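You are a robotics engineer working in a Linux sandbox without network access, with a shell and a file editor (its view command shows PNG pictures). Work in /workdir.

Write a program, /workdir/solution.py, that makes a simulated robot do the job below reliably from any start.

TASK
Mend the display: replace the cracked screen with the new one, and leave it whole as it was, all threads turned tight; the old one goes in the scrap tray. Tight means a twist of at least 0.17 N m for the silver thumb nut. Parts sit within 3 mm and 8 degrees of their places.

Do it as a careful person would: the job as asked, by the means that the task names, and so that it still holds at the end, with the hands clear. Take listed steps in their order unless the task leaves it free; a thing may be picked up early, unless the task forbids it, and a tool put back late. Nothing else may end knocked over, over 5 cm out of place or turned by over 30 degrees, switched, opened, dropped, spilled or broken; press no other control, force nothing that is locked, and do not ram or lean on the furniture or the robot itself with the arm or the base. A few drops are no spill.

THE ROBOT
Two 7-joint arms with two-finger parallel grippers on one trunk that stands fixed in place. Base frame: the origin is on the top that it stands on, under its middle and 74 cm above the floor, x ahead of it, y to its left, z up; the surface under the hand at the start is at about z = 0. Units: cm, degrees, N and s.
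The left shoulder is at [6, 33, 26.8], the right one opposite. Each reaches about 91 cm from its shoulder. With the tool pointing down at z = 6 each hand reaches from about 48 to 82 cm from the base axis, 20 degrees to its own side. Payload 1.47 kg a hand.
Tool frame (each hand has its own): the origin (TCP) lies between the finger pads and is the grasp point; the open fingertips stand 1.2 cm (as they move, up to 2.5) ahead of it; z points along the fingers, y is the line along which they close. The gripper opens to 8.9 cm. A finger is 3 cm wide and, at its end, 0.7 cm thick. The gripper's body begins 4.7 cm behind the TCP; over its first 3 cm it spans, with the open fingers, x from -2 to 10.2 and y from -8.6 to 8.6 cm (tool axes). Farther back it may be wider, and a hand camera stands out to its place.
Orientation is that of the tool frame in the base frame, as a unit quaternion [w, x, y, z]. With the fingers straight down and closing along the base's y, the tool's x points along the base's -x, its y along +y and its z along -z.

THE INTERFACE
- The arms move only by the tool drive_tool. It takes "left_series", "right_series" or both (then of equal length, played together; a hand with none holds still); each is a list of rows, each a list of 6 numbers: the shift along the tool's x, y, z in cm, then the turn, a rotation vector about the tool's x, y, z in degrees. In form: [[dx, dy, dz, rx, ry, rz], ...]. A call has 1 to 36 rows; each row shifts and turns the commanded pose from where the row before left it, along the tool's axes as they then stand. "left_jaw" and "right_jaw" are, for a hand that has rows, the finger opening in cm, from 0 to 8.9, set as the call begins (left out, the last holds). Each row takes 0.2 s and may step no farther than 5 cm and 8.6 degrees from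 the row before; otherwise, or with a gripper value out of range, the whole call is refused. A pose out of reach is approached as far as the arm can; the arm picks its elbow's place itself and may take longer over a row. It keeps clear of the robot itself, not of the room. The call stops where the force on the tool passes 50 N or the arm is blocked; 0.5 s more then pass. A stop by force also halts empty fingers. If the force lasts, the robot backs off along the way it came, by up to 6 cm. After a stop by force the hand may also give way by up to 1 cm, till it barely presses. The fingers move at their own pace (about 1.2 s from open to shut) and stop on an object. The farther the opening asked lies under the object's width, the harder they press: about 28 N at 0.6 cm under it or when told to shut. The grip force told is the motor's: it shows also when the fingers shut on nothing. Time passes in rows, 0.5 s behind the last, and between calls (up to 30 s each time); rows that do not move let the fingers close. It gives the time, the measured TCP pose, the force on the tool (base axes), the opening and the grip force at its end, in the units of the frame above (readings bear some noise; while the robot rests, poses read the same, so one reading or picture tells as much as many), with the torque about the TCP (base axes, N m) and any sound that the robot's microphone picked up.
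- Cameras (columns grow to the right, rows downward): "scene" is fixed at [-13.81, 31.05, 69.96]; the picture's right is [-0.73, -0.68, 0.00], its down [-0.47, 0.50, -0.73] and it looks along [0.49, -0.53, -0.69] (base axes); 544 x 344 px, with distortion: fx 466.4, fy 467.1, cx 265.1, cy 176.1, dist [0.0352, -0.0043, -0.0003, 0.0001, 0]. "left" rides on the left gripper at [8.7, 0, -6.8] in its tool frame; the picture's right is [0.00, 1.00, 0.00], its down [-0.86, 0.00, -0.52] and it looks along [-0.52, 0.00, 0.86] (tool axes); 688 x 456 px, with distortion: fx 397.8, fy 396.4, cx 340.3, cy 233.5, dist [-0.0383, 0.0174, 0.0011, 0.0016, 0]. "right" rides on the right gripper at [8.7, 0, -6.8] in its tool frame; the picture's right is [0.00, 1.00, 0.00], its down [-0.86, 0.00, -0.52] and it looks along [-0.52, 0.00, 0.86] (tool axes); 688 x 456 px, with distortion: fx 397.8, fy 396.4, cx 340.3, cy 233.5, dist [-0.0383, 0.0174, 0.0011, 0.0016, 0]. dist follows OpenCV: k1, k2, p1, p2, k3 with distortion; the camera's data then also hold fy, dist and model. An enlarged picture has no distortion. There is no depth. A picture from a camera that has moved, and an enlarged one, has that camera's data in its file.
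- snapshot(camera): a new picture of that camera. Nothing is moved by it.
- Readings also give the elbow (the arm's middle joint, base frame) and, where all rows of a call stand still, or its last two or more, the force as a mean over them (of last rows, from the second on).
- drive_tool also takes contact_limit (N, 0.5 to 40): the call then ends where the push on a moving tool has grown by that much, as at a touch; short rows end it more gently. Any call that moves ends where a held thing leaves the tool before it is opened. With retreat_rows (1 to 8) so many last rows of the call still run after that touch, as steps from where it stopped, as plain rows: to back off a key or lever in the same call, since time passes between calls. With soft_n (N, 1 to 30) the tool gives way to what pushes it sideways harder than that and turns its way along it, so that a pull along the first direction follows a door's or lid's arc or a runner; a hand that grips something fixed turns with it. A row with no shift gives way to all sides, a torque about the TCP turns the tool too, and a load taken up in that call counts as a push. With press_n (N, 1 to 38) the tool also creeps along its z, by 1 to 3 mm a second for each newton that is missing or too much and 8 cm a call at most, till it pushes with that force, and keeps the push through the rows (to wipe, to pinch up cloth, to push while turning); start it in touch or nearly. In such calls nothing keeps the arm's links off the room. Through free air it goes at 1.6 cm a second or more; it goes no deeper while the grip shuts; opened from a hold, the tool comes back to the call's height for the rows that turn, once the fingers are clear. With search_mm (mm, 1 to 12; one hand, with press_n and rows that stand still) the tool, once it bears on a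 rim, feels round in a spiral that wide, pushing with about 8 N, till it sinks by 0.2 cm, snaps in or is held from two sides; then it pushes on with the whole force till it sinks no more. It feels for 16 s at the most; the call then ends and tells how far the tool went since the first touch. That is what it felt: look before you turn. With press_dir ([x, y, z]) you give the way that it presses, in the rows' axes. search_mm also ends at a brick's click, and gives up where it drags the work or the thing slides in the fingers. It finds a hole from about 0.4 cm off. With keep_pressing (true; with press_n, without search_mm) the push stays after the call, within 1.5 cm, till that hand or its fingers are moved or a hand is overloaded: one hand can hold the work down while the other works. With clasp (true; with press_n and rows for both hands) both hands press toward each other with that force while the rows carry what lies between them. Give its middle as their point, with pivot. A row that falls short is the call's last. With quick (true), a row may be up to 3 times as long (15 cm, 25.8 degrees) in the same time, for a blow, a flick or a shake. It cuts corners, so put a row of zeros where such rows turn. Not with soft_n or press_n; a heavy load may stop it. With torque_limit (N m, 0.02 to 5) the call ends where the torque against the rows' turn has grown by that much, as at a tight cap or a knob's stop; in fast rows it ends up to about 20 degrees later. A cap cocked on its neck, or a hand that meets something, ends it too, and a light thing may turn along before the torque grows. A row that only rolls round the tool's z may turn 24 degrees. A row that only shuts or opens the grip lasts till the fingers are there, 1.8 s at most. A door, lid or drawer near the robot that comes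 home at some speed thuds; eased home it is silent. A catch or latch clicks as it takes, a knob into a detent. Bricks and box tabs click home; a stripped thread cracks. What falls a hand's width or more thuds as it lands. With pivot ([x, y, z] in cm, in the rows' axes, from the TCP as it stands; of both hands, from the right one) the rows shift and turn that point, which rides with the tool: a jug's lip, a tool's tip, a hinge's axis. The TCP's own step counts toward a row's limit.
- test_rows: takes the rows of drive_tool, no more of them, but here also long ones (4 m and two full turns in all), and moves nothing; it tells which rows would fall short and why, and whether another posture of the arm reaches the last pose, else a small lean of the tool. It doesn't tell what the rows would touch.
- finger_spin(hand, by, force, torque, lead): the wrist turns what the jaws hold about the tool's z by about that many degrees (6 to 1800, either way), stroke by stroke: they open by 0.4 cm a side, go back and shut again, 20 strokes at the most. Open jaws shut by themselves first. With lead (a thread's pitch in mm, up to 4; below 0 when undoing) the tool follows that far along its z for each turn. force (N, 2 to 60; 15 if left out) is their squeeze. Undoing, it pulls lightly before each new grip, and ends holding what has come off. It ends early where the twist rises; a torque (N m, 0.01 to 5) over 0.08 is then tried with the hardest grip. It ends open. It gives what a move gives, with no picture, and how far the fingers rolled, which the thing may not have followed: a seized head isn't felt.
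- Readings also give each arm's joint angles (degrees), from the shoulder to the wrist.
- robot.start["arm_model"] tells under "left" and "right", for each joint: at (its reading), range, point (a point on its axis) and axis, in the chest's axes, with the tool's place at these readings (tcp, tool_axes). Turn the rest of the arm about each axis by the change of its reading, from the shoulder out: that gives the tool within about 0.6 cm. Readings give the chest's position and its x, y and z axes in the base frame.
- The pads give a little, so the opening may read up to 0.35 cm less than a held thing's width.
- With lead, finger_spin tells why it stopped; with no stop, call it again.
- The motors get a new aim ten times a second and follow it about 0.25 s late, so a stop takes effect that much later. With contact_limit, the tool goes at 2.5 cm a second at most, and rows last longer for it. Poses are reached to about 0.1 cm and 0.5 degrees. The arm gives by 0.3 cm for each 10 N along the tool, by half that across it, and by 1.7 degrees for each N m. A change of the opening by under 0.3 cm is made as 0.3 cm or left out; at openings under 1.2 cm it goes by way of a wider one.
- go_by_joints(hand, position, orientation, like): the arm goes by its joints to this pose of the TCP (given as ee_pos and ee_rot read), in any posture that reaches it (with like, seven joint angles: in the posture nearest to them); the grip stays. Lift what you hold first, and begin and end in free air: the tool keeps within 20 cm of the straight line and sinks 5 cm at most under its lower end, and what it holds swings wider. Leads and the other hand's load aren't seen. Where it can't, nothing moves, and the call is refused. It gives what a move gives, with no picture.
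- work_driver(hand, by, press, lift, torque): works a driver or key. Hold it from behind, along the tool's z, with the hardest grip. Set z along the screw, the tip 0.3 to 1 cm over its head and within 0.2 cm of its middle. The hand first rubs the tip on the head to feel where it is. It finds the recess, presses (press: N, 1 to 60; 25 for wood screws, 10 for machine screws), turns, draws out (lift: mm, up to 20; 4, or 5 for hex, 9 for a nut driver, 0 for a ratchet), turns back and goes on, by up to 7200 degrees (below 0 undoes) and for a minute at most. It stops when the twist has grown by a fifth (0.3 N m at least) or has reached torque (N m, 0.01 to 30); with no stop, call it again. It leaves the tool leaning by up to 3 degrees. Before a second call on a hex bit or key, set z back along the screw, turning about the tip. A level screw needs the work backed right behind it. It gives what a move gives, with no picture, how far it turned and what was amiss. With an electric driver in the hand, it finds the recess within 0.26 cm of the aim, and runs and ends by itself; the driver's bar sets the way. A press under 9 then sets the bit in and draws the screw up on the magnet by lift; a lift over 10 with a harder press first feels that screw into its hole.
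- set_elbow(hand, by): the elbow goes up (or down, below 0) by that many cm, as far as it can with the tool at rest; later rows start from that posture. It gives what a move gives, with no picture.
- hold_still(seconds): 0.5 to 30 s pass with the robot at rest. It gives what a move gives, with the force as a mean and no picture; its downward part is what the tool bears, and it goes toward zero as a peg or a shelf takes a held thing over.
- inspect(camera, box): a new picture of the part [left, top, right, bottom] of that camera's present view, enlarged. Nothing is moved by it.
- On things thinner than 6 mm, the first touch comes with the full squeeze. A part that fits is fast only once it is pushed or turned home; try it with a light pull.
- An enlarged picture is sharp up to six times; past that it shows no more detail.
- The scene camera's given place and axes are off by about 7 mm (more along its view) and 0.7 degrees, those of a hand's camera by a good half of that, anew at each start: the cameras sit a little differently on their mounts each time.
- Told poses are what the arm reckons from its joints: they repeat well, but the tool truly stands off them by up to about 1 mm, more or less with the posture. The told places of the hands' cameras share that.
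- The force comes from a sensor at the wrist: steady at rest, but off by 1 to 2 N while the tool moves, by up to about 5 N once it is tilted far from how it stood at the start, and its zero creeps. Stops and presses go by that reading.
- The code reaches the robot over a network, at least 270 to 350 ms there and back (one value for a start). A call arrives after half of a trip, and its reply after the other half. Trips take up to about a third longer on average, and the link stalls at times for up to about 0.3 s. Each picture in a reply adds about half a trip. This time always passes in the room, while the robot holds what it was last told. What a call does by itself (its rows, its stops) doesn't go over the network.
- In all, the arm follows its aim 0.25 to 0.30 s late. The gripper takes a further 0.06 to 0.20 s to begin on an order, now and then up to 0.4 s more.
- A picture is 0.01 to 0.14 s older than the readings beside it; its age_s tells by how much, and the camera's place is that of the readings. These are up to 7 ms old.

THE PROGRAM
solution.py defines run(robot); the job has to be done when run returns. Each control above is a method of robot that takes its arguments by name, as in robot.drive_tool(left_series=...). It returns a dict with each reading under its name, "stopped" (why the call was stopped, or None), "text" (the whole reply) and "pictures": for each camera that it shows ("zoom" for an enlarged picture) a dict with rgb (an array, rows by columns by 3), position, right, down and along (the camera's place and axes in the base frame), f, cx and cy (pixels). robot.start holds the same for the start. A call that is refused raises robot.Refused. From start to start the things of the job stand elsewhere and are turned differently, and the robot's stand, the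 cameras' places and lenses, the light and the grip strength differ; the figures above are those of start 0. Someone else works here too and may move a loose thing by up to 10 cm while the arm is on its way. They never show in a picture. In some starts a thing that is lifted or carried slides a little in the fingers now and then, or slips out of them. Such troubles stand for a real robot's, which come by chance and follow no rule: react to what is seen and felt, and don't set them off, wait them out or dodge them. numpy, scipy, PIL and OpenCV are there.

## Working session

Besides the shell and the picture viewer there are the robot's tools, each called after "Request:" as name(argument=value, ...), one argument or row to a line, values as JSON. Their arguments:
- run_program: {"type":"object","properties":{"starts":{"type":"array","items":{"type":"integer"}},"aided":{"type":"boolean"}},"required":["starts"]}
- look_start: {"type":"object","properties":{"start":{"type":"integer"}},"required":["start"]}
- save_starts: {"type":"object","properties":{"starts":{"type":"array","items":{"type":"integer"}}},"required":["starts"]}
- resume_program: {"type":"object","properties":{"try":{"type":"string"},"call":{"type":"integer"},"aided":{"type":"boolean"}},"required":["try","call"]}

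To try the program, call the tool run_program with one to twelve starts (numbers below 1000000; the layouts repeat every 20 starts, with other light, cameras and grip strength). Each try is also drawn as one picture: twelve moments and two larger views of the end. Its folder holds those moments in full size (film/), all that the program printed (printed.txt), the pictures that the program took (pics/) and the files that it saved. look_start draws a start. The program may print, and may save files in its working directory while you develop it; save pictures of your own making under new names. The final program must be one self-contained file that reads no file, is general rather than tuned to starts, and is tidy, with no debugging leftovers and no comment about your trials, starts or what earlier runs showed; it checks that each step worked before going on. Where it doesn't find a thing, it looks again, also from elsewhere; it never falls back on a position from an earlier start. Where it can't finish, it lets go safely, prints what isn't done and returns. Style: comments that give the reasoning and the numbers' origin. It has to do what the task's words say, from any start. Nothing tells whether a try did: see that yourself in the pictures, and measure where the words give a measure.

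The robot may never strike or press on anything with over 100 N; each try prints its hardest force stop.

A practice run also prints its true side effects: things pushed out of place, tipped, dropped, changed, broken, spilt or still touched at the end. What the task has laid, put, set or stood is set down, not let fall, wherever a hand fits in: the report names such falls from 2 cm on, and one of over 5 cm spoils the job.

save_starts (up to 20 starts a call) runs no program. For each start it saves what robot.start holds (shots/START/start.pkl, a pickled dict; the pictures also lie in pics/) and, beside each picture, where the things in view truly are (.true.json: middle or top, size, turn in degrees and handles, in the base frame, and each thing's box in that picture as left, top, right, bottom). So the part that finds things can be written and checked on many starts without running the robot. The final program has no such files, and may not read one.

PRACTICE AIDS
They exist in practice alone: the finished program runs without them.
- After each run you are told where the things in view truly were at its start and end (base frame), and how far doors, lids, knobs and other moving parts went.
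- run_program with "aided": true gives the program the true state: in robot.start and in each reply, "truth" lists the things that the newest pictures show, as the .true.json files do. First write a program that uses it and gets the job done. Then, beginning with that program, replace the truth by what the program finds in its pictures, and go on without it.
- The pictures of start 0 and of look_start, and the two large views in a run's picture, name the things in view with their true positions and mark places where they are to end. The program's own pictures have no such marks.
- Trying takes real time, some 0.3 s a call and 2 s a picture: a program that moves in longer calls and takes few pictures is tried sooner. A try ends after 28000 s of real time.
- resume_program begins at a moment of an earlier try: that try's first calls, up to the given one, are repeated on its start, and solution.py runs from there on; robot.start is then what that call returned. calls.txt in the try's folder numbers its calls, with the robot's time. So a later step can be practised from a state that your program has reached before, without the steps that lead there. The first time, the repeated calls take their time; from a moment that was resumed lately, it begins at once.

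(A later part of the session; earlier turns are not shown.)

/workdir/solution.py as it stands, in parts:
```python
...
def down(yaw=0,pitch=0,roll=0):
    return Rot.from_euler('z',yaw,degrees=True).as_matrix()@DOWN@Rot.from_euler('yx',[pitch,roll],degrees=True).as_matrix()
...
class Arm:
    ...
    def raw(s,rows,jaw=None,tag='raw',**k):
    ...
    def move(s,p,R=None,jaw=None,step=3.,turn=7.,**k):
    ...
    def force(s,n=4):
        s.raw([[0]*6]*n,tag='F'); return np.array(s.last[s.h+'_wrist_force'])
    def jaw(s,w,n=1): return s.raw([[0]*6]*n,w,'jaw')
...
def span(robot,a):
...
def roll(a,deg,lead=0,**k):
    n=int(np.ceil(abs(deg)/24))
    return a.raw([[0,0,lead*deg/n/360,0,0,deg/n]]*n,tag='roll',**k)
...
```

```bash
cd /workdir && cat w/aided1.py && echo ------------- && cat solution.py | tail -120 && cat w/p.sh w/mont.py
```

```text
import numpy as np, cv2, pickle, time
from scipy.spatial.transform import Rotation as Rot
np.set_printoptions(precision=3,suppress=True,linewidth=200)
def quat_R(q): return Rot.from_quat([q[1],q[2],q[3],q[0]]).as_matrix()
def R_quat(R):
    q=Rot.from_matrix(R).as_quat(); return [float(q[3]),float(q[0]),float(q[1]),float(q[2])]
DOWN=np.diag([-1.,1,-1])
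def down(yaw=0,pitch=0,roll=0):
    return Rot.from_euler('z',yaw,degrees=True).as_matrix()@DOWN@Rot.from_euler('yx',[pitch,roll],degrees=True).as_matrix()
def tip(w): return 1.28+np.sqrt(5.5**2-(w/2-0.9)**2)-4.204
def tr(r,name='nut'):
    print('   truth',[(t['name'],t.get('centre'),t['yaw'],t.get('tilt')) for t in r.get('truth',[]) if any(n in t['name'] for n in name.split())])
from scipy.optimize import least_squares
class Kin:
    def __init__(s,m,chest=(0,0,26.8)):
        s.at=np.array(m['at']); s.P=np.array(m['point'])+chest; s.A=np.array(m['axis']); s.A/=np.linalg.norm(s.A,axis=1)[:,None]
        s.tcp=np.array(m['tcp'])+chest; s.R=np.array(m['tool_axes']).T; s.range=np.array(m['range'])
    def fk(s,q):
        R=np.eye(3); t=np.zeros(3); pts=[]; ax=[]
        for i in range(7):
            pts.append(R@s.P[i]+t); ax.append(R@s.A[i])
            r=Rot.from_rotvec(s.A[i]*np.radians(q[i]-s.at[i])).as_matrix()
            t=t+R@(s.P[i]-r@s.P[i]); R=R@r
        return R@s.tcp+t,R@s.R,np.array(pts),np.array(ax)
    def ik(s,p,R,q0,w=None,fix=None):
        def f(q):
            a,b,_,_=s.fk(q)
            r=[a-p,np.degrees(Rot.from_matrix(b@R.T).as_rotvec())]
            if fix is not None: r.append([q[fix[0]]-fix[1]])
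            return np.concatenate(r)
        o=least_squares(f,np.clip(q0,s.range[:,0]+.1,s.range[:,1]-.1),bounds=(s.range[:,0],s.range[:,1]))
        return o.x,np.abs(o.fun).max()
class Fail(Exception): pass
class Arm:
    def __init__(s,robot,h):
        s.r=robot; s.h=h; s.last=robot.start; s.p,s.R=s.pose(); s.t0=time.time(); s.k=Kin(robot.start['arm_model'][h]) if 'arm_model' in robot.start else Kin(pickle.load(open('/workdir/shots/0/start.pkl','rb'))['arm_model'][h]); s.quiet=False
    def pose(s): return np.array(s.last[s.h+'_ee_pos']),quat_R(s.last[s.h+'_ee_rot'])
    def raw(s,rows,jaw=None,tag='raw',**k):
        a={s.h+'_series':[[float(v) for v in r] for r in rows]}
        if jaw is not None: a[s.h+'_jaw']=jaw
        s.last=s.r.drive_tool(**a,**k)
        p0=s.p.copy()
        for r in rows:
            s.p=s.p+s.R@np.array(r[:3],float); s.R=s.R@Rot.from_rotvec(np.radians(r[3:])).as_matrix()
        if s.last['stopped'] or 'press_n' in k:
            d=s.R[:,2]; s.p=s.p+d*((s.pose()[0]-s.p)@d)
        s.rep(tag)
        if 'out of reach' in s.last['text'] or 'measured one' in s.last['text']: raise Fail()
        return s.last
    def move(s,p,R=None,jaw=None,step=3.,turn=7.,**k):
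        if R is None: R=s.R
        p=np.array(p,float)
        rv=Rot.from_matrix(s.R.T@R).as_rotvec()
        n=int(max(1,np.ceil(np.linalg.norm(p-s.p)/step),np.ceil(np.degrees(np.linalg.norm(rv))/turn)))
        out=[];Rc=s.R
        for i in range(n):
            out.append(list(Rc.T@(p-s.p)/n)+list(np.degrees(rv)/n))
            Rc=Rc@Rot.from_rotvec(rv/n).as_matrix()
        for i in range(0,n,36):
            s.raw(out[i:i+36],jaw,'move',**k)
            if s.last['stopped']: break
        return s.last
    def gbj(s,p,R,like=None):
        s.last=s.r.go_by_joints(hand=s.h,position=[float(v) for v in p],orientation=R_quat(R),like=like or s.last[s.h+'_joint angles'])
        s.p=np.array(p,float); s.R=R; s.rep('gbj')
    def post(s,p,R,j3):
        q,e=s.k.ik(np.array(p,float),R,np.array(s.last[s.h+'_joint angles']),fix=(2,j3))
        s.gbj(p,R,[float(v) for v in q])
    def force(s,n=4):
        s.raw([[0]*6]*n,tag='F'); return np.array(s.last[s.h+'_wrist_force'])
    def jaw(s,w,n=1): return s.raw([[0]*6]*n,w,'jaw')
    def rep(s,t):
        if s.quiet: return
        L=s.last;h=s.h;p,R=s.pose()
        ex=[l for l in L['text'].split('\n') if not l.startswith(('left_','right_','chest','t:','right joints allow','left joints allow'))]
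        print('%s t%.0f/%.0f'%(t,L['t'],time.time()-s.t0),p,'err',p-s.p,np.degrees(Rot.from_matrix(R@s.R.T).as_rotvec()).round(2),'F',L[h+'_wrist_force'],'T',L[h+'_wrist_torque'],'w',L[h+'_grip_width'],L[h+'_gripper_force'],'J',np.round(L[h+'_joint angles']).astype(int).tolist(),[e[:110] for e in ex] or '')
def find(r,n): return [t for t in r['truth'] if n in t['name'] and 'centre' in t]
def run(robot):
    try: go(robot)
    except Fail: print('FAIL')
import re
def span(robot,a):
    out=[]
    j7=a.last['left_joint angles'][6]
    for sg in (1,-1):
        n=int((150+sg*j7)//15)
        t=robot.test_rows(left_series=[[0,0,0,0,0,15*sg]]*(n+1))['text']
        m=re.search(r'fall short: row (\d+)',t)
        if m: n=min(n,int(m.group(1))-2)
        out.append(-sg*n*15)
    return out
def roll(a,deg,lead=0,**k):
    n=int(np.ceil(abs(deg)/24))
    return a.raw([[0,0,lead*deg/n/360,0,0,deg/n]]*n,tag='roll',**k)
def unscrew(robot,a,p,spot):
    a.post([p[0],p[1],11],down(90),0)
    a.jaw(3.8)
    robot.snapshot(camera='left')
    a.move([p[0],p[1],7.15])
    lo,hi=span(robot,a); S=hi-lo; print(lo,hi)
    roll(a,-lo)
    f0=a.force()
    for i in range(30):
        a.quiet=i>0
        a.jaw(1.6)
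        roll(a,-S,0.1)
        z=a.p[2]
        if (i+1)*S>5.5*360:
            a.move([p[0],p[1],z+.25]); f=a.force()
            print('   turns %.2f'%((i+1)*S/360),'F',f-f0,a.last['left_wrist_torque']); tr(robot.snapshot(camera='left'))
            if f[2]-f0[2]>-0.9: break
            a.move([p[0],p[1],z])
        a.jaw(3.4)
        roll(a,S)
    a.quiet=False
    a.move([p[0],p[1],10]); a.force()
    roll(a,hi)
    tr(robot.snapshot(camera='left'),'nut case')
    robot.inspect(camera='left',box=[230,250,450,396])
    a.move([spot[0],spot[1],10]); a.move([spot[0],spot[1],3.6])
    a.move([spot[0],spot[1],2.6],step=.1,contact_limit=2)
    a.jaw(4)
    a.move([spot[0],spot[1],11])
    tr(robot.snapshot(camera='left'),'nut case')
def carry(robot,a,c,w,ztip,zc,spot,zfloor,name):
    a.post([c[0],c[1],12],down(90),0)
    a.jaw(w+1.5); robot.snapshot(camera='left')
    a.move([c[0],c[1],ztip+tip(w)])
    a.jaw(w-.8); a.force(); robot.snapshot(camera='left')
    z=a.p[2]
    a.move([c[0],c[1],z+5.8-zc],step=.5,contact_limit=4); a.force()
    tr(robot.snapshot(camera='left'),name+' case')
    a.move([spot[0],spot[1],a.p[2]])
    a.move([spot[0],spot[1],z-zc+zfloor+.5])
    a.move([spot[0],spot[1],z-zc+zfloor-.3],step=.1,contact_limit=2)
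    a.jaw(w+1.5)
    a.move([spot[0],spot[1],12])
    tr(robot.snapshot(camera='left'),name)
def go(robot):
    c=np.array(find(robot.start,'case')[0]['centre']); t=np.array(find(robot.start,'tray')[0]['centre'])
    a=Arm(robot,'left'); r=Arm(robot,'right')
    q=[0,-22,0,78,0,100,138]; p,R,_,_=r.k.fk(q); r.gbj(p,R,q)
    a.move([a.p[0],a.p[1],35]); a.move([30,-5,35],down(90)); a.post([30,-15,30],down(180),0)
    robot.snapshot(camera='left'); robot.snapshot(camera='scene')
    a.post([c[0],c[1],15],down(90),0)
    unscrew(robot,a,c+[0,-5.6,0],c+[7.5,11,0])
    unscrew(robot,a,c+[0,5.6,0],c+[-7.5,11,0])
    carry(robot,a,c,6.0,3.2,3.4,c+[9.3,0,0],0,'bezel')
    carry(robot,a,c,5.6,2.7,3.0,c+[6.5,19.5,0],1.2,'window')
    a.move([c[0],c[1]+5,20]); robot.snapshot(camera='left')
    a.post([30,15,35],down(90),0)
-------------
    def force(s,n=4):
        s.raw([[0]*6]*n,tag='F'); return np.array(s.last[s.h+'_wrist_force'])
    def jaw(s,w,n=1): return s.raw([[0]*6]*n,w,'jaw')
    def rep(s,t):
        if s.quiet: return
        L=s.last;h=s.h;p,R=s.pose()
        ex=[l for l in L['text'].split('\n') if not l.startswith(('left_','right_','chest','t:','right joints allow','left joints allow'))]
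        print('%s t%.0f/%.0f'%(t,L['t'],time.time()-s.t0),p,'err',p-s.p,np.degrees(Rot.from_matrix(R@s.R.T).as_rotvec()).round(2),'F',L[h+'_wrist_force'],'T',L[h+'_wrist_torque'],'w',L[h+'_grip_width'],L[h+'_gripper_force'],'J',np.round(L[h+'_joint angles']).astype(int).tolist(),[e[:110] for e in ex] or '')
def find(r,n): return [t for t in r['truth'] if n in t['name'] and 'centre' in t]
def run(robot):
    try: go(robot)
    except Fail: print('FAIL')
import re
def span(robot,a):
    out=[]
    j7=a.last['left_joint angles'][6]
    for sg in (1,-1):
        n=int((150+sg*j7)//15)
        t=robot.test_rows(left_series=[[0,0,0,0,0,15*sg]]*(n+1))['text']
        m=re.search(r'fall short: row (\d+)',t)
        if m: n=min(n,int(m.group(1))-2)
        out.append(-sg*n*15)
    return out
def roll(a,deg,lead=0,**k):
    n=int(np.ceil(abs(deg)/24))
    return a.raw([[0,0,lead*deg/n/360,0,0,deg/n]]*n,tag='roll',**k)
def unscrew(robot,a,p,spot):
    a.post([p[0],p[1],11],down(90),0)
    a.jaw(3.8)
    robot.snapshot(camera='left')
    a.move([p[0],p[1],7.15])
    lo,hi=span(robot,a); S=hi-lo; print(lo,hi)
    roll(a,-lo)
    f0=a.force()
    for i in range(30):
        a.quiet=i>0
        a.jaw(1.6)
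        roll(a,-S,0.1)
        z=a.p[2]
        if (i+1)*S>5.5*360:
            a.move([p[0],p[1],z+.25]); f=a.force()
            print('   turns %.2f'%((i+1)*S/360),'F',f-f0,a.last['left_wrist_torque']); tr(robot.snapshot(camera='left'))
            if f[2]-f0[2]>-0.9: break
            a.move([p[0],p[1],z])
        a.jaw(3.4)
        roll(a,S)
    a.quiet=False
    a.move([p[0],p[1],10]); a.force()
    roll(a,hi)
    tr(robot.snapshot(camera='left'),'nut case')
    robot.inspect(camera='left',box=[230,250,450,396])
    a.move([spot[0],spot[1],10]); a.move([spot[0],spot[1],3.6])
    a.move([spot[0],spot[1],2.6],step=.1,contact_limit=2)
    a.jaw(4)
    a.move([spot[0],spot[1],11])
    tr(robot.snapshot(camera='left'),'nut case')
def carry(robot,a,c,w,ztip,zc,spot,zfloor,name):
    a.post([c[0],c[1],12],down(90),0)
    a.jaw(w+1.5); robot.snapshot(camera='left')
    a.move([c[0],c[1],ztip+tip(w)])
    a.jaw(w-.8); a.force(); robot.snapshot(camera='left')
    z=a.p[2]
    a.move([c[0],c[1],z+5.8-zc],step=.5,contact_limit=4); a.force()
    tr(robot.snapshot(camera='left'),name+' case')
    a.move([spot[0],spot[1],a.p[2]])
    a.move([spot[0],spot[1],z-zc+zfloor+.5])
    a.move([spot[0],spot[1],z-zc+zfloor-.3],step=.1,contact_limit=2)
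    a.jaw(w+1.5)
    a.move([spot[0],spot[1],12])
    tr(robot.snapshot(camera='left'),name)

def fit(robot,a,spot,zfloor,w,c,zc,name,yaw=90):
    a.quiet=True
    a.post([spot[0],spot[1],12],down(yaw),0)
    a.jaw(w+1.5); robot.snapshot(camera='left')
    zt=zfloor+(.15 if zfloor==0 else -.3)
    a.move([spot[0],spot[1],zt+tip(w)])
    a.jaw(w-.8)
    dz=a.p[2]-zfloor
    a.move([spot[0],spot[1],dz+5.8],step=1); robot.snapshot(camera='left')
    a.move([c[0],c[1],dz+5.8],down(90))
    a.quiet=False
    a.force()
    tr(robot.snapshot(camera='left'),name+' case')
    a.move([c[0],c[1],dz+zc-.3],step=.15,contact_limit=3); print('  height over seat',a.pose()[0][2]-dz-zc)
    tr(robot.snapshot(camera='left'),name+' case')
    a.quiet=True
    a.jaw(w+1.5)
    a.move([c[0],c[1],12])
    tr(robot.snapshot(camera='left'),name)
def go(robot):
    c=np.array([23,-24,0.]); t=np.array([26.5,-44,0])
    a=Arm(robot,'left'); r=Arm(robot,'right')
    a.p=np.array([30,15,35.]); a.R=down(90)
    a.quiet=True
    carry(robot,a,c,5.2,2.45,2.2,c+[9.3,0,0],0.8,'cracked')
    a.post([30,15,35],down(90),0)
    g=c+[9.3,0,0]
    r.post(g+[-2,0,30],down(90),20)
    r.post(g+[0,0,14],down(90),20); r.jaw(6.7); robot.snapshot(camera='right')
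    r.move(g+[0,0,1.0+tip(5.2)],step=1,contact_limit=5)
    r.jaw(4.4); robot.snapshot(camera='scene')
    r.move(g+[0,0,7],step=.5,contact_limit=4); r.force()
    r.move(t+[2,0,7],down(180))
    r.move(t+[2,0,3.5])
    r.move(t+[2,0,2.2],step=.1,contact_limit=2)
    r.jaw(6.7); robot.snapshot(camera='scene')
    r.move(t+[2,0,14])
    tr(robot.snapshot(camera='right'),'cracked')
    q=[0,-22,0,78,0,100,0]; p,R,_,_=r.k.fk(q); r.gbj(p,R,q)
    a.move([c[0],c[1],13]); robot.snapshot(camera='left')
    fit(robot,a,c+[-2.5,19.5,0],1.2,5.2,c,2.2,'new',93)
    fit(robot,a,c+[6.5,19.5,0],1.2,5.6,c,3.0,'clear')
    fit(robot,a,c+[9.3,0,0],0,6.0,c,3.4,'bezel')
    spot=c+[7.5,11,0]; p=c+[0,-5.6,0]
    a.post(spot+[0,0,11],down(90),0); a.jaw(4); robot.snapshot(camera='left')
    a.move(spot+[0,0,.45+tip(2.3)]); a.jaw(1.6); dz=a.p[2]
    a.move(spot+[0,0,dz+6.2]); a.move(p+[0,0,dz+6.2])
    a.quiet=False
    a.move(p+[0,0,dz+5.5]); robot.snapshot(camera='left')
d=${1:-$(ls -d runs/* | tail -1)}; echo $d; cut -c1-330 $d/printed.txt | sed 's/silver thumb //g; s/panel back //g; s/  */ /g; s/\[ /[/g; s/, /,/g; s/0\.0\b/0/g; s/the force on the tool changed by as much.*//' 
import sys,cv2,numpy as np,glob
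# usage: mont.py out cols w files...
out,cols,w=sys.argv[1],int(sys.argv[2]),int(sys.argv[3]); fs=sys.argv[4:]
h=w*456//688
a=[]
for f in fs:
    im=cv2.resize(cv2.imread(f),(w,h),interpolation=cv2.INTER_AREA); cv2.putText(im,f.split('/')[-1][:-4],(4,14),0,.45,(0,255,255),1); a.append(im)
while len(a)%cols: a.append(a[0]*0)
cv2.imwrite(out,np.vstack([np.hstack(a[i:i+cols]) for i in range(0,len(a),cols)]))
```

```bash
cd /workdir && python w/mont.py w/a.png 3 560 runs/011_start8/pics/{248,252,255,258,261,264,271,280,287}_left.png; ls runs/011_start8/pics | grep png | tr '\n' ' '; tail -20 runs/011_start8/calls.txt | cut -c1-200
```

```text
210_left.png 214_left.png 218_left.png 224_left.png 230_right.png 233_scene.png 240_scene.png 242_right.png 245_left.png 248_left.png 252_left.png 256_left.png 258_left.png 261_left.png 264_left.png 269_left.png 272_left.png 274_left.png 277_left.png 280_left.png 285_left.png 288_left.png 290_left.png 293_left.png 296_left.png 303_left.png 241 442.1 s drive_tool
242 444.2 s drive_tool
243 444.6 s snapshot
244 446.6 s drive_tool
245 448.3 s drive_tool
246 448.8 s snapshot
247 453.5 s drive_tool
248 453.8 s snapshot
249 455.5 s drive_tool
250 457.0 s drive_tool
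251 457.5 s snapshot
252 459.2 s go_by_joints
253 460.9 s drive_tool
254 461.3 s snapshot
255 463.0 s drive_tool
256 465.1 s drive_tool
257 466.6 s drive_tool
258 469.1 s drive_tool
259 470.2 s drive_tool
260 470.6 s snapshot[ WARN:0@0.051] global loadsave.cpp:275 findDecoder imread_('runs/011_start8/pics/255_left.png'): can't open/read file: check file path/integrity
Traceback (most recent call last):
  File "/workdir/w/mont.py", line 7, in <module>
    im=cv2.resize(cv2.imread(f),(w,h),interpolation=cv2.INTER_AREA); cv2.putText(im,f.split('/')[-1][:-4],(4,14),0,.45,(0,255,255),1); a.append(im)
cv2.error: OpenCV(4.12.0) /io/opencv/modules/imgproc/src/resize.cpp:4208: error: (-215:Assertion failed) !ssize.empty() in function 'resize'
```

View /workdir/start0/pics/000_scene.png

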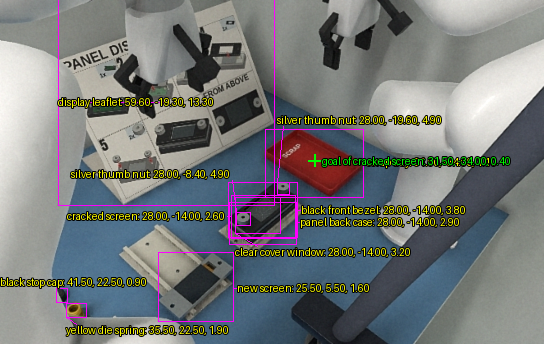

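```bash
cd /workdir && python w/mont.py w/a.png 3 600 runs/011_start8/pics/{248,252,256,258,264,269,280,285,288}_left.png; python w/mont.py w/b.png 2 688 runs/011_start8/pics/{296,303,274,290}_left.png
```

```text
(no output)
```

View /workdir/w/a.png

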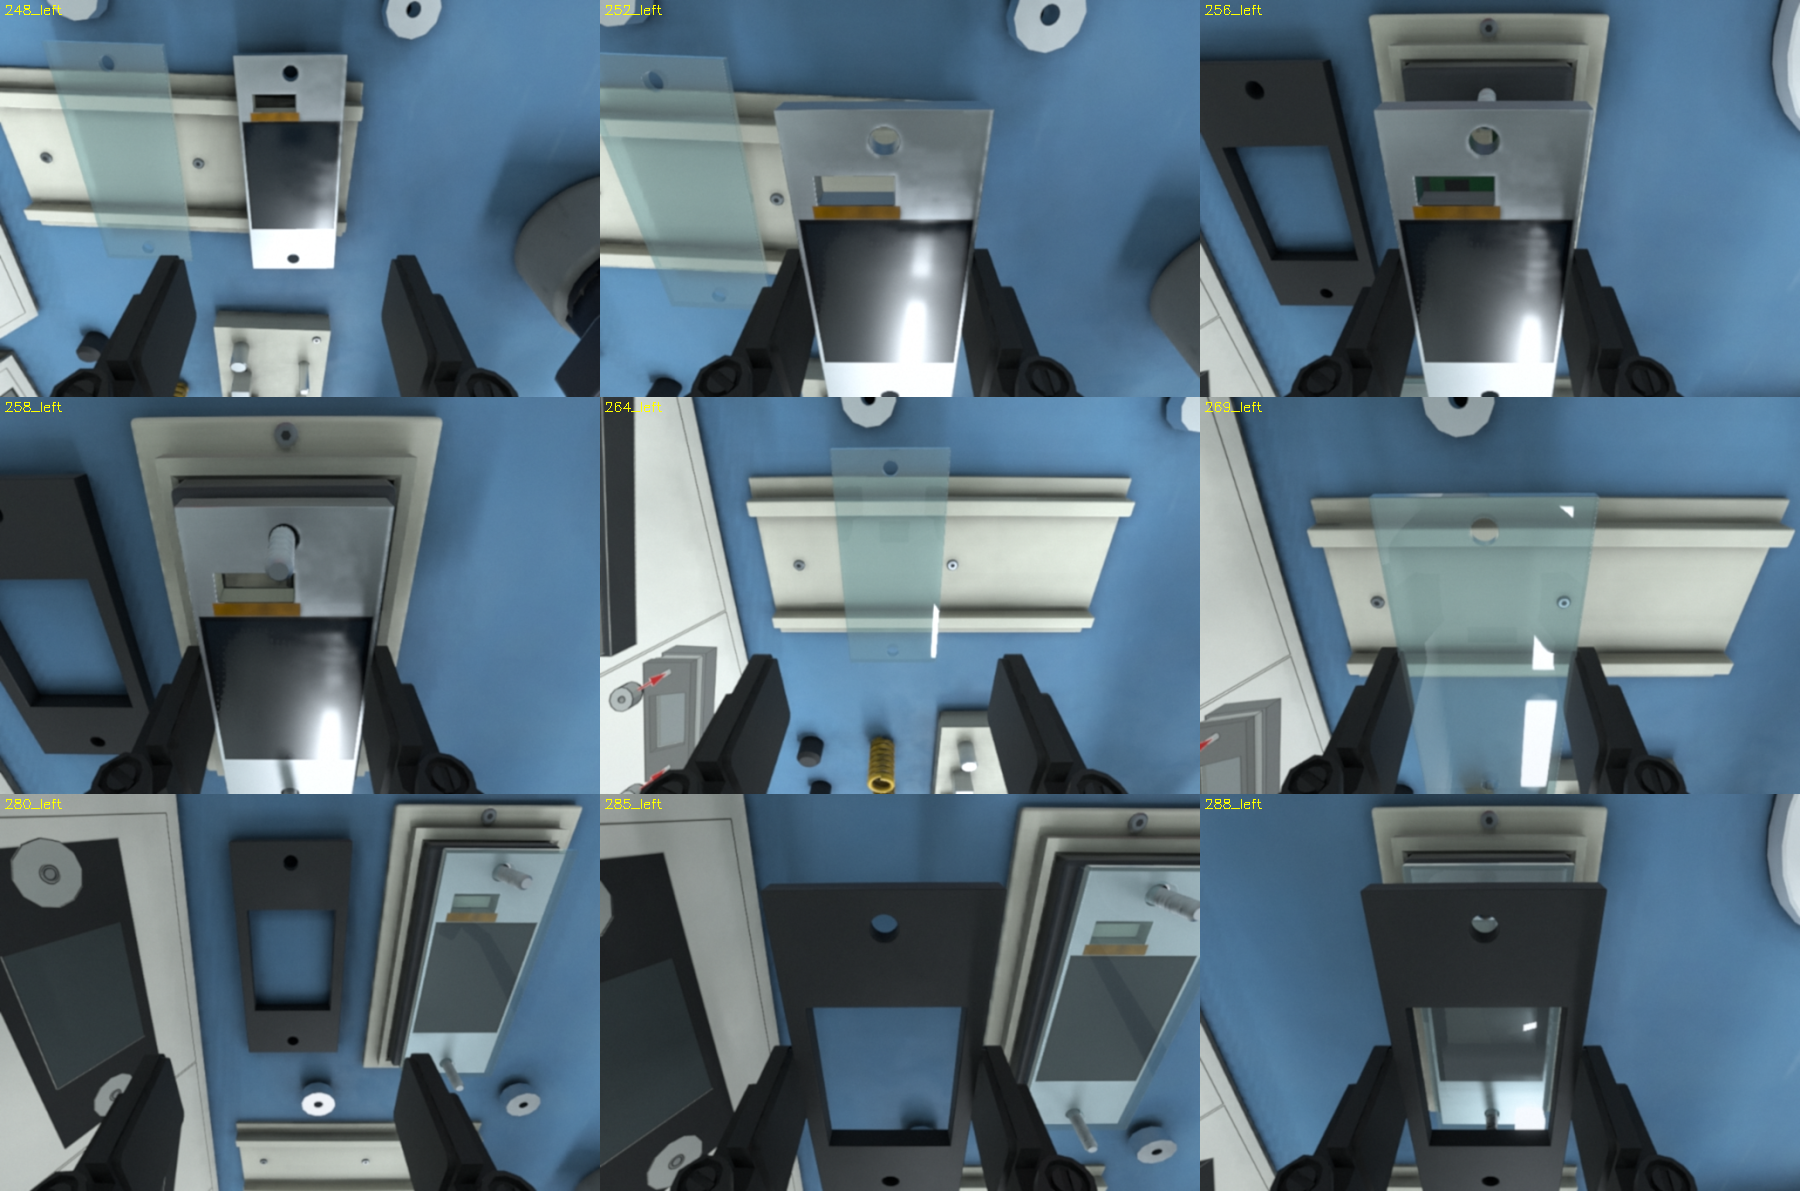

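View /workdir/w/b.png

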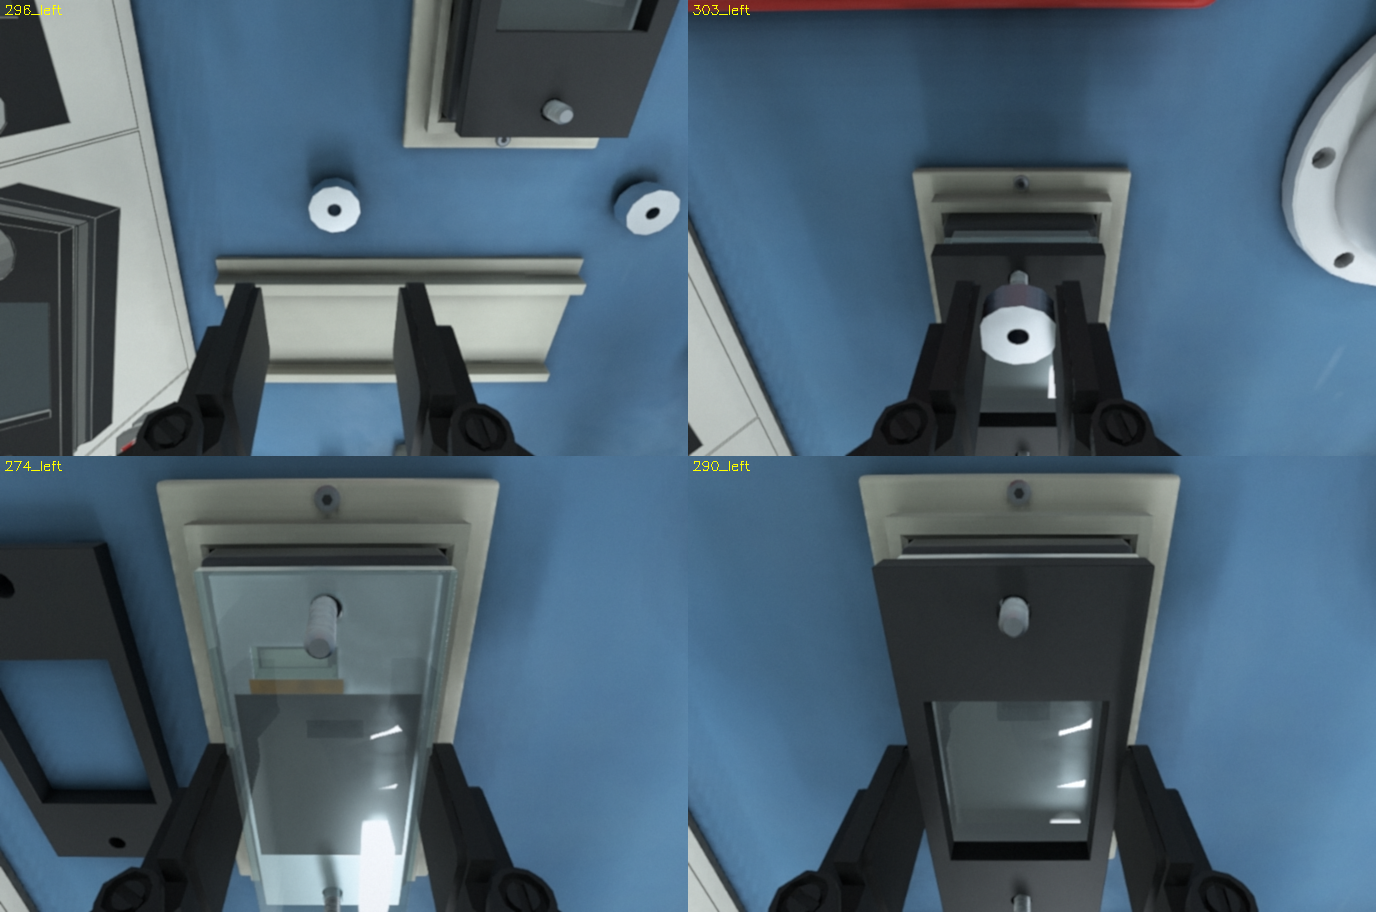

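```bash
cd /workdir && cp solution.py w/aided2.py && python - <<'E'
s=open('w/aided2.py').read()
s=s[:s.rindex('def go(robot):')]
s+='''
def tn(robot,i=None):
    r=robot.snapshot(camera='left')
    print('   truth',[(t['name'][-4:],t.get('centre'),t['yaw'],t.get('tilt'),{k:v for k,v in t.items() if k not in ('name','centre','yaw','tilt','box','size','camera','top','handles')}) for t in r.get('truth',[]) if ('nut' in t['name'] or 'case' in t['name']) and t['centre'][1]<-20])
def go(robot):
    c=np.array([23,-24,0.]); p=c+[0,-5.6,0]
    a=Arm(robot,'left')
    a.p=np.array([23,-29.6,8.52]); a.R=down(90)
    a.force(); tn(robot)
    lo,hi=span(robot,a); print(lo,hi); S=hi-lo
    roll(a,-hi)
    f0=a.force()
    a.move(p+[0,0,7.4],step=.05,contact_limit=2); tn(robot)
    a.force()
    for i in range(14):
        a.jaw(1.6)
        r=roll(a,S,0.1,torque_limit=0.1); tn(robot)
        if r['stopped']: break
        a.force()
        a.quiet=True
        a.jaw(3.4)
        roll(a,-S)
        a.quiet=False
    a.force(); tn(robot)
'''
open('solution.py','w').write(s)
E
```

```text
(no output)
```

Request:
resume_program(
  try="011_start8",
  call=260,
  aided=true,
)

```text
start 8: the program ran to its end; ended at 623 s after 83 calls; force stops 0; side effects: rp nut1 is still touched; picture: runs/012_start8/film.png
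truly, at the start (base frame, cm): new screen middle [20.5, -4.5, 1.6], turned -87.0 degrees; clear cover window middle [23.0, -24.0, 3.2], turned -90.0 degrees; black front bezel middle [23.0, -24.0, 3.8], turned -90.0 degrees; silver thumb nut middle [23.0, -18.4, 4.9], turned -90.0 degrees; silver thumb nut middle [23.0, -29.6, 4.9], turned -90.0 degrees; cracked screen middle [23.0, -24.0, 2.6], turned -90.0 degrees; scrap tray top [26.5, -44.0, 0.4], turned -90.0 degrees; display leaflet middle [48.5, -12.4, 13.3], turned -93.0 degrees; black stop cap middle [36.5, 12.5, 0.9], turned -90.0 degrees; yellow die spring middle [30.5, 12.5, 1.9], turned -90.0 degrees; pilot punch middle [23.9, 10.6, 1.8], turned -90.0 degrees; scrap tray middle [26.5, -44.0, 1.1], turned -90.0 degrees; panel back case middle [23.0, -24.0, 2.9], turned -90.0 degrees; square punch middle [23.9, 14.6, 1.8], turned -90.0 degrees; black stop cap middle [36.5, 19.0, 0.9], turned -90.0 degrees; yellow die spring middle [30.5, 19.0, 1.9], turned -90.0 degrees
truly, at the end (base frame, cm): new screen middle [23.0, -24.0, 2.6], turned -89.0 degrees; clear cover window middle [23.1, -24.0, 3.2], turned -89.0 degrees; black front bezel middle [23.1, -24.0, 3.8], turned -89.0 degrees; silver thumb nut middle [15.5, -13.0, 0.8], turned -142.0 degrees; silver thumb nut middle [23.1, -29.6, 4.9], turned -112.0 degrees; cracked screen middle [28.6, -44.0, 0.8], turned 0.0 degrees; scrap tray top [26.5, -44.0, 0.4], turned -90.0 degrees; panel back case middle [23.0, -24.0, 2.9], turned -89.0 degrees; scrap tray middle [26.5, -44.0, 1.1], turned -90.0 degrees; display leaflet middle [48.5, -12.4, 13.3], turned -93.0 degrees; pilot punch middle [23.9, 10.6, 1.8], turned -90.0 degrees; steel dowel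 middle [18.9, 12.6, 2.0], turned -90.0 degrees; yellow die spring middle [30.5, 12.5, 1.9], turned -90.0 degrees; square punch middle [23.9, 14.6, 1.8], turned -90.0 degrees; black stop cap middle [36.5, 12.5, 0.9], turned -90.0 degrees
 0.03] F [0.4, -0.9, -0.9] T [0.04, 0.02, -0.01] w 2.35 26.8 J [65, 45, 14, 78, -12, 58, -54] 
jaw t588/74 [ 22.99 -29.59   7.17] err [-0.01   0.01  -0.112] [ 0.06 -0.1   0.1 ] F [-0.1, -0.4, -0.8] T [0.07, 0.0, 0.0] w 2.25 27.2 J [91, 47, -24, 78, 20, 59, 124] 
roll t591/77 [ 23.01 -29.56   7.1 ] err [ 0.01   0.04  -0.128] [-0.19  0.17  0.03] F [-0.3, 0.2, -0.7] T [0.07, -0.02, 0.03] w 2.25 27.1 J [65, 45, 14, 78, -12, 57, -54] 
   truth [(' nut', [23.0, -29.6, 5.1], -69.0, 0, {'foot_top_z': [4.3, 5.8]}), ('case', [23.0, -24.0, 2.9], -90.0, 0, {'foot_top_z': [0.6, 5.1]})]
F t593/80 [ 23.01 -29.56   7.1 ] err [ 0.01   0.04  -0.128] [-0.19  0.17  0.03] F [0.1, -0.2, -0.6] T [0.02, 0.03, -0.02] w 2.25 26.9 J [65, 45, 14, 78, -12, 57, -54] 
jaw t600/83 [ 22.99 -29.59   7.09] err [-0.01   0.01  -0.138] [0.  0.  0.1] F [0.2, -0.1, -0.8] T [0.03, 0.05, 0.0] w 2.35 27.2 J [91, 47, -24, 78, 20, 59, 124] 
roll t603/86 [ 22.95 -29.64   7.04] err [-0.05  -0.04  -0.134] [-0.19  0.17 -0.08] F [-0.9, 1.8, 1.7] T [0.06, 0.02, -0.02] w 2.35 28.1 J [65, 46, 14, 78, -11, 58, -54] 
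   truth [(' nut', [23.0, -29.6, 5.0], 96.0, 0, {'foot_top_z': [4.2, 5.7]}), ('case', [23.0, -24.0, 2.9], -90.0, 0, {'foot_top_z': [0.6, 5.1]})]
F t605/88 [ 22.96 -29.64   7.04] err [-0.04  -0.04  -0.134] [-0.19  0.17  0.03] F [-1.2, 1.6, 2.0] T [0.07, 0.01, -0.01] w 2.35 27.6 J [65, 46, 14, 78, -11, 58, -54] 
jaw t611/91 [ 23.05 -29.56   6.95] err [ 0.05   0.04  -0.224] [-0.06  0.1  -0.16] F [-0.3, -0.2, -0.5] T [0.04, -0.03, 0.0] w 2.35 27.4 J [92, 48, -24, 78, 21, 59, 123] 
roll t614/94 [ 23.01 -29.61   6.9 ] err [ 0.01 -0.01 -0.22] [-0.11 -0.04  0.03] F [-0.8, 0.3, -0.8] T [0.06, -0.05, 0.03] w 2.35 27.1 J [65, 46, 14, 78, -11, 57, -54] 
   truth [(' nut', [23.1, -29.6, 4.9], -99.0, 0, {'foot_top_z': [4.2, 5.7]}), ('case', [23.1, -24.0, 2.9], -90.0, 0, {'foot_top_z': [0.6, 5.1]})]
F t616/96 [ 23.02 -29.61   6.9 ] err [ 0.02 -0.01 -0.22] [-0.11 -0.04  0.18] F [0.3, -0.4, -0.7] T [0.03, -0.01, -0.02] w 2.35 27.4 J [65, 46, 13, 78, -11, 57, -54] 
jaw t622/98 [ 23.04 -29.62   6.91] err [ 0.04 -0.02 -0.21] [-0.26 -0.02 -0.1 ] F [0.0, -0.1, -0.7] T [0.03, 0.02, 0.0] w 2.25 23.8 J [91, 47, -24, 78, 21, 59, 124] 
roll t623/99 [ 23.01 -29.62   6.91] err [ 0.01 -0.02 -0.  ] [   0.07   -0.17 -179.1 ] F [0.1, -0.2, -0.7] T [0.06, -0.08, -0.03] w 2.25 24.2 J [89, 47, -21, 78, 18, 58, 111] ['stopped in row 3 (left hand): the torque grew by the amount asked; the commanded pose is now the measured one']
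FAIL
```

```bash
cd /workdir && sh w/p.sh | cut -c1-260 | head -60
```

```text
runs/012_start8
F t474/1 [23.01 -29.57 8.52] err [0.01 0.03 0. ] [0.08 -0.08 0. ] F [-0.2,-0.3,-0.6] T [0.04,-0.03,0] w 2.2 27.7 J [71,44,6,78,-5,59,-13] 
 truth [(' nut',[23.0,-29.7,6.3],-67.0,1,{'foot_top_z': [5.6,7.1]}),('case',[23.0,-24.0,2.9],-90,0,{'foot_top_z': [0.6,5.1]})]
-45 150
roll t478/3 [22.99 -29.58 8.55] err [-0.01 0.02 0.03] [-0.1 -0.06 -0.1 ] F [-0.6,-0.1,-0.9] T [0.01,-0.07,0.01] w 2.2 27.2 J [92,46,-24,78,20,60,124] 
F t480/4 [23.01 -29.57 8.56] err [0.01 0.03 0.04] [-0.1 -0.06 -0.25] F [-0.1,0,-0.8] T [0,-0.01,0.01] w 2.2 27.3 J [92,46,-24,78,20,60,124] 
move t484/6 [23.01 -29.62 7.77] err [0.01 -0.02 0. ] [-0.35 -0.07 -0.16] F [-0.2,-0.5,-3.3] T [-0.12,-0.01,0.01] w 2.2 26.9 J [91,46,-24,78,20,59,124] ['stopped in row 16 (left hand): 
 truth [(' nut',[23.1,-29.6,5.9],83.0,0,{'foot_top_z': [5.1,6.6]}),('case',[23.0,-23.9,2.9],-90,0,{'foot_top_z': [0.6,5.1]})]
F t486/8 [22.98 -29.63 7.97] err [-0.02 -0.03 0.2 ] [-0.1 -0.06 -0.16] F [-0.2,-0.3,-0.5] T [0.03,-0.03,0.01] w 2.2 26.9 J [91,46,-24,78,20,60,124] 
jaw t487/9 [22.98 -29.63 7.97] err [-0.02 -0.03 0.2 ] [-0.1 -0.06 -0.16] F [-0.2,-0.2,-0.7] T [0.02,-0.03,0.01] w 2.2 26.9 J [91,46,-24,78,20,60,124] 
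roll t490/11 [23.09 -29.57 7.93] err [0.09 0.03 0.214] [0.26 -0.02 0.13] F [1.1,2.2,-0.2] T [0.1,0,0] w 2.2 27.4 J [66,45,13,78,-11,59,-54] 
 truth [(' nut',[23.0,-29.7,5.7],-112.0,0,{'foot_top_z': [4.9,6.5]}),('case',[23.0,-24.1,2.9],-90,0,{'foot_top_z': [0.6,5.1]})]
F t492/13 [23.1 -29.57 7.92] err [0.1 0.03 0.204] [0.15 -0.06 -0.08] F [0.8,2.6,-0.2] T [0.03,-0.06,0] w 2.2 27.5 J [66,45,13,78,-11,59,-54] 
jaw t498/15 [22.99 -29.61 7.9 ] err [-0.01 -0.01 0.184] [0. 0. 0.] F [-0.2,-0.1,-0.4] T [0.02,-0.03,0.01] w 2.35 27.5 J [90,46,-22,78,19,60,125] 
roll t501/17 [22.98 -29.6 7.85] err [-0.02 0. 0.188] [-0.19 0.17 -0.23] F [-0.1,0.2,1.6] T [0.02,0.02,0.03] w 2.35 27.3 J [65,45,13,78,-11,58,-55] 
 truth [(' nut',[23.0,-29.6,5.5],52.0,0,{'foot_top_z': [4.7,6.2]}),('case',[23.0,-24.0,2.9],-90,0,{'foot_top_z': [0.6,5.1]})]
F t503/19 [22.98 -29.6 7.85] err [-0.02 0. 0.188] [-0.19 0.17 -0.23] F [-0.2,0.3,2.1] T [0.04,0.01,0.02] w 2.35 27.4 J [65,45,13,78,-11,58,-55] 
jaw t510/22 [22.97 -29.6 7.84] err [-0.03 0. 0.178] [-0.11 0.2 -0.1 ] F [-0.2,-0.2,-0.5] T [0.04,-0.03,0.01] w 2.35 26.9 J [90,46,-22,78,19,60,125] 
roll t512/24 [22.98 -29.58 7.79] err [-0.02 0.02 0.183] [-0.09 0.21 -0.33] F [-0.3,-0.1,2.1] T [0.03,-0.01,0.02] w 2.35 27.3 J [65,45,14,78,-11,58,-54] 
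 truth [(' nut',[23.0,-29.6,5.4],-144.0,0,{'foot_top_z': [4.7,6.2]}),('case',[23.0,-24.0,2.9],-90,0,{'foot_top_z': [0.6,5.1]})]
F t514/26 [22.99 -29.58 7.79] err [-0.01 0.02 0.183] [-0.09 0.21 -0.33] F [-0.3,0,2.0] T [0.04,0,0.03] w 2.35 27.3 J [65,45,14,78,-11,58,-54] 
jaw t521/29 [22.98 -29.58 7.74] err [-0.02 0.02 0.133] [-0.26 -0.02 0.1 ] F [0.2,-0.2,-0.7] T [0.04,0.05,0] w 2.25 26.8 J [91,47,-24,78,20,59,124] 
roll t524/32 [23.05 -29.61 7.69] err [0.05 -0.01 0.137] [0.11 0.04 -0.33] F [0.1,0.4,1.9] T [0.05,0.02,0.02] w 2.25 27.4 J [65,45,14,78,-11,59,-54] 
 truth [(' nut',[23.0,-29.6,5.4],21.0,0,{'foot_top_z': [4.6,6.1]}),('case',[23.1,-24.0,2.9],-90,0,{'foot_top_z': [0.6,5.1]})]
F t526/34 [23.05 -29.61 7.69] err [0.05 -0.01 0.137] [0.11 0.04 -0.33] F [0,0.4,1.9] T [0.06,0,0.01] w 2.25 27.5 J [65,45,14,78,-12,59,-54] 
jaw t532/36 [23.01 -29.61 7.61] err [0.01 -0.01 0.057] [0.11 -0.2 0.26] F [-0.3,-0.1,-0.7] T [0,-0.01,0.02] w 2.4 27.6 J [92,47,-24,78,20,60,124] 
roll t535/38 [22.95 -29.57 7.55] err [-0.05 0.03 0.051] [0.06 0.15 -0.08] F [0.1,-0.3,-0.6] T [0.05,0.02,0.01] w 2.4 27.2 J [65,45,14,78,-11,58,-54] 
 truth [(' nut',[23.0,-29.6,5.3],-174.0,0,{'foot_top_z': [4.6,6.1]}),('case',[23.0,-24.0,2.9],-90,0,{'foot_top_z': [0.6,5.1]})]
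F t537/40 [22.95 -29.57 7.55] err [-0.05 0.03 0.051] [-0.04 0.11 0.03] F [0,-0.4,-0.7] T [0.06,0.04,-0.01] w 2.4 27.6 J [65,45,14,78,-11,58,-54] 
jaw t544/43 [22.96 -29.6 7.54] err [-0.04 0. 0.041] [0.16 -0.04 0. ] F [-0.1,-0.1,-0.2] T [0.01,-0.01,0.01] w 2.35 27.4 J [91,47,-24,77,20,60,124] 
roll t546/46 [22.97 -29.59 7.5 ] err [-0.03 0.01 0.055] [-0.11 -0.04 -0.33] F [0.2,0.5,2.1] T [0.09,0.05,-0.01] w 2.35 26.9 J [65,45,14,78,-11,58,-54] 
 truth [(' nut',[23.0,-29.6,5.3],-9.0,0,{'foot_top_z': [4.5,6.0]}),('case',[23.0,-24.0,2.9],-90,0,{'foot_top_z': [0.6,5.1]})]
F t548/48 [22.97 -29.6 7.5 ] err [-0.03 0. 0.055] [-0.11 -0.04 -0.23] F [0.1,0.3,1.8] T [0.09,0.03,-0.01] w 2.35 27.7 J [65,45,14,78,-11,58,-54] 
jaw t555/51 [23.01 -29.55 7.42] err [0.01 0.05 -0.025] [-0.02 0.26 0. ] F [-0.1,-0.3,-0.6] T [0.04,0,0] w 2.25 27.5 J [91,47,-24,78,20,60,124] 
roll t558/54 [22.97 -29.61 7.35] err [-0.03 -0.01 -0.041] [-0.17 -0.19 -0.08] F [0.1,-1.2,-0.7] T [0.1,0.03,-0.01] w 2.25 27.6 J [65,45,14,78,-12,58,-54] 
 truth [(' nut',[23.0,-29.6,5.2],156.0,0,{'foot_top_z': [4.5,6.0]}),('case',[23.1,-24.0,2.9],-90,0,{'foot_top_z': [0.6,5.1]})]
F t560/56 [22.98 -29.59 7.35] err [-0.02 0.01 -0.041] [-0.17 -0.19 0.03] F [0.2,-1.0,-0.7] T [0.06,0.04,-0.02] w 2.25 27.1 J [65,45,14,78,-12,58,-54] 
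jaw t566/59 [23. -29.62 7.3 ] err [0. -0.02 -0.091] [-0.02 0.26 0.1 ] F [0,-0.5,-0.5] T [0.07,0.01,0.01] w 2.4 27.3 J [91,47,-24,78,20,59,124] 
roll t569/61 [23.01 -29.57 7.25] err [0.01 0.03 -0.087] [-0.11 -0.04 0.18] F [0.2,0.8,-0.5] T [0.01,-0.1,0.04] w 2.35 27.1 J [65,45,14,78,-12,58,-54] 
 truth [(' nut',[23.0,-29.7,5.2],-39.0,0,{'foot_top_z': [4.4,5.9]}),('case',[22.9,-24.1,2.9],-90,0,{'foot_top_z': [0.6,5.1]})]
F t571/63 [23. -29.58 7.25] err [0. 0.02 -0.087] [-0.06 -0.15 0.03] F [-0.3,-0.1,-0.7] T [0.04,0,-0.02] w 2.35 27.8 J [65,45,14,78,-12,58,-54] 
jaw t578/66 [23. -29.59 7.22] err [0. 0.01 -0.117] [0.1 0.06 0.1 ] F [-0.3,-0.1,-0.6] T [0.05,0,0.01] w 2.35 27.3 J [91,47,-24,78,20,59,124] 
roll t580/69 [22.99 -29.61 7.18] err [-0.01 -0.01 -0.102] [-0.11 -0.04 -0.08] F [0.4,-1.1,-0.8] T [0.08,0.04,-0.02] w 2.35 27.0 J [65,45,14,78,-12,58,-54] 
 truth [(' nut',[23.0,-29.6,5.1],126.0,0,{'foot_top_z': [4.4,5.9]}),('case',[23.1,-24.0,2.9],-90,0,{'foot_top_z': [0.6,5.1]})]
F t582/71 [22.98 -29.59 7.18] err [-0.02 0.01 -0.102] [-0.11 -0.04 0.03] F [0.4,-0.9,-0.9] T [0.04,0.02,-0.01] w 2.35 26.8 J [65,45,14,78,-12,58,-54] 
jaw t588/74 [22.99 -29.59 7.17] err [-0.01 0.01 -0.112] [0.06 -0.1 0.1 ] F [-0.1,-0.4,-0.8] T [0.07,0,0] w 2.25 27.2 J [91,47,-24,78,20,59,124] 
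roll t591/77 [23.01 -29.56 7.1 ] err [0.01 0.04 -0.128] [-0.19 0.17 0.03] F [-0.3,0.2,-0.7] T [0.07,-0.02,0.03] w 2.25 27.1 J [65,45,14,78,-12,57,-54] 
 truth [(' nut',[23.0,-29.6,5.1],-69.0,0,{'foot_top_z': [4.3,5.8]}),('case',[23.0,-24.0,2.9],-90,0,{'foot_top_z': [0.6,5.1]})]
F t593/80 [23.01 -29.56 7.1 ] err [0.01 0.04 -0.128] [-0.19 0.17 0.03] F [0.1,-0.2,-0.6] T [0.02,0.03,-0.02] w 2.25 26.9 J [65,45,14,78,-12,57,-54] 
jaw t600/83 [22.99 -29.59 7.09] err [-0.01 0.01 -0.138] [0. 0. 0.1] F [0.2,-0.1,-0.8] T [0.03,0.05,0] w 2.35 27.2 J [91,47,-24,78,20,59,124] 
roll t603/86 [22.95 -29.64 7.04] err [-0.05 -0.04 -0.134] [-0.19 0.17 -0.08] F [-0.9,1.8,1.7] T [0.06,0.02,-0.02] w 2.35 28.1 J [65,46,14,78,-11,58,-54] 
 truth [(' nut',[23.0,-29.6,5.0],96.0,0,{'foot_top_z': [4.2,5.7]}),('case',[23.0,-24.0,2.9],-90,0,{'foot_top_z': [0.6,5.1]})]
F t605/88 [22.96 -29.64 7.04] err [-0.04 -0.04 -0.134] [-0.19 0.17 0.03] F [-1.2,1.6,2.0] T [0.07,0.01,-0.01] w 2.35 27.6 J [65,46,14,78,-11,58,-54] 
jaw t611/91 [23.05 -29.56 6.95] err [0.05 0.04 -0.224] [-0.06 0.1 -0.16] F [-0.3,-0.2,-0.5] T [0.04,-0.03,0] w 2.35 27.4 J [92,48,-24,78,21,59,123] 
roll t614/94 [23.01 -29.61 6.9 ] err [0.01 -0.01 -0.22] [-0.11 -0.04 0.03] F [-0.8,0.3,-0.8] T [0.06,-0.05,0.03] w 2.35 27.1 J [65,46,14,78,-11,57,-54] 
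 truth [(' nut',[23.1,-29.6,4.9],-99.0,0,{'foot_top_z': [4.2,5.7]}),('case',[23.1,-24.0,2.9],-90,0,{'foot_top_z': [0.6,5.1]})]
F t616/96 [23.02 -29.61 6.9 ] err [0.02 -0.01 -0.22] [-0.11 -0.04 0.18] F [0.3,-0.4,-0.7] T [0.03,-0.01,-0.02] w 2.35 27.4 J [65,46,13,78,-11,57,-54] 
jaw t622/98 [23.04 -29.62 6.91] err [0.04 -0.02 -0.21] [-0.26 -0.02 -0.1 ] F [0,-0.1,-0.7] T [0.03,0.02,0] w 2.25 23.8 J [91,47,-24,78,21,59,124] 
roll t623/99 [23.01 -29.62 6.91] err [0.01 -0.02 -0. ] [0.07 -0.17 -179.1 ] F [0.1,-0.2,-0.7] T [0.06,-0.08,-0.03] w 2.25 24.2 J [89,47,-21,78,18,58,111] ['stopped in row 3 (left hand): the torque grew by the amount asked; the commanded pose is now the measure
FAIL
```

```bash
cd /workdir && tail -5 runs/012_start8/calls.txt && python - <<'E'
s=open('w/aided2.py').read()
s=s[:s.rindex('def go(robot):')]
s+='''
def tn(robot,i=None):
    r=robot.snapshot(camera='left')
    print('   truth',[(t['name'][-4:],t.get('centre'),t['yaw'],t.get('tilt')) for t in r.get('truth',[]) if ('nut' in t['name'] or 'case' in t['name']) and t['centre'][1]<-20])
def go(robot):
    a=Arm(robot,'left')
    print(robot.start['text'][-600:])
    a.force(); tn(robot)
    for i in range(40):
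        r=a.raw([[0,0,0,0,0,2]]+[[0]*6]*4)
        if i%4==3: tn(robot)
    print(r['text'])
'''
open('solution.py','w').write(s)
E
```

```text
339 615.8 s drive_tool
340 617.1 s drive_tool
341 619.8 s drive_tool
342 622.0 s drive_tool
343 623.3 s drive_tool
```

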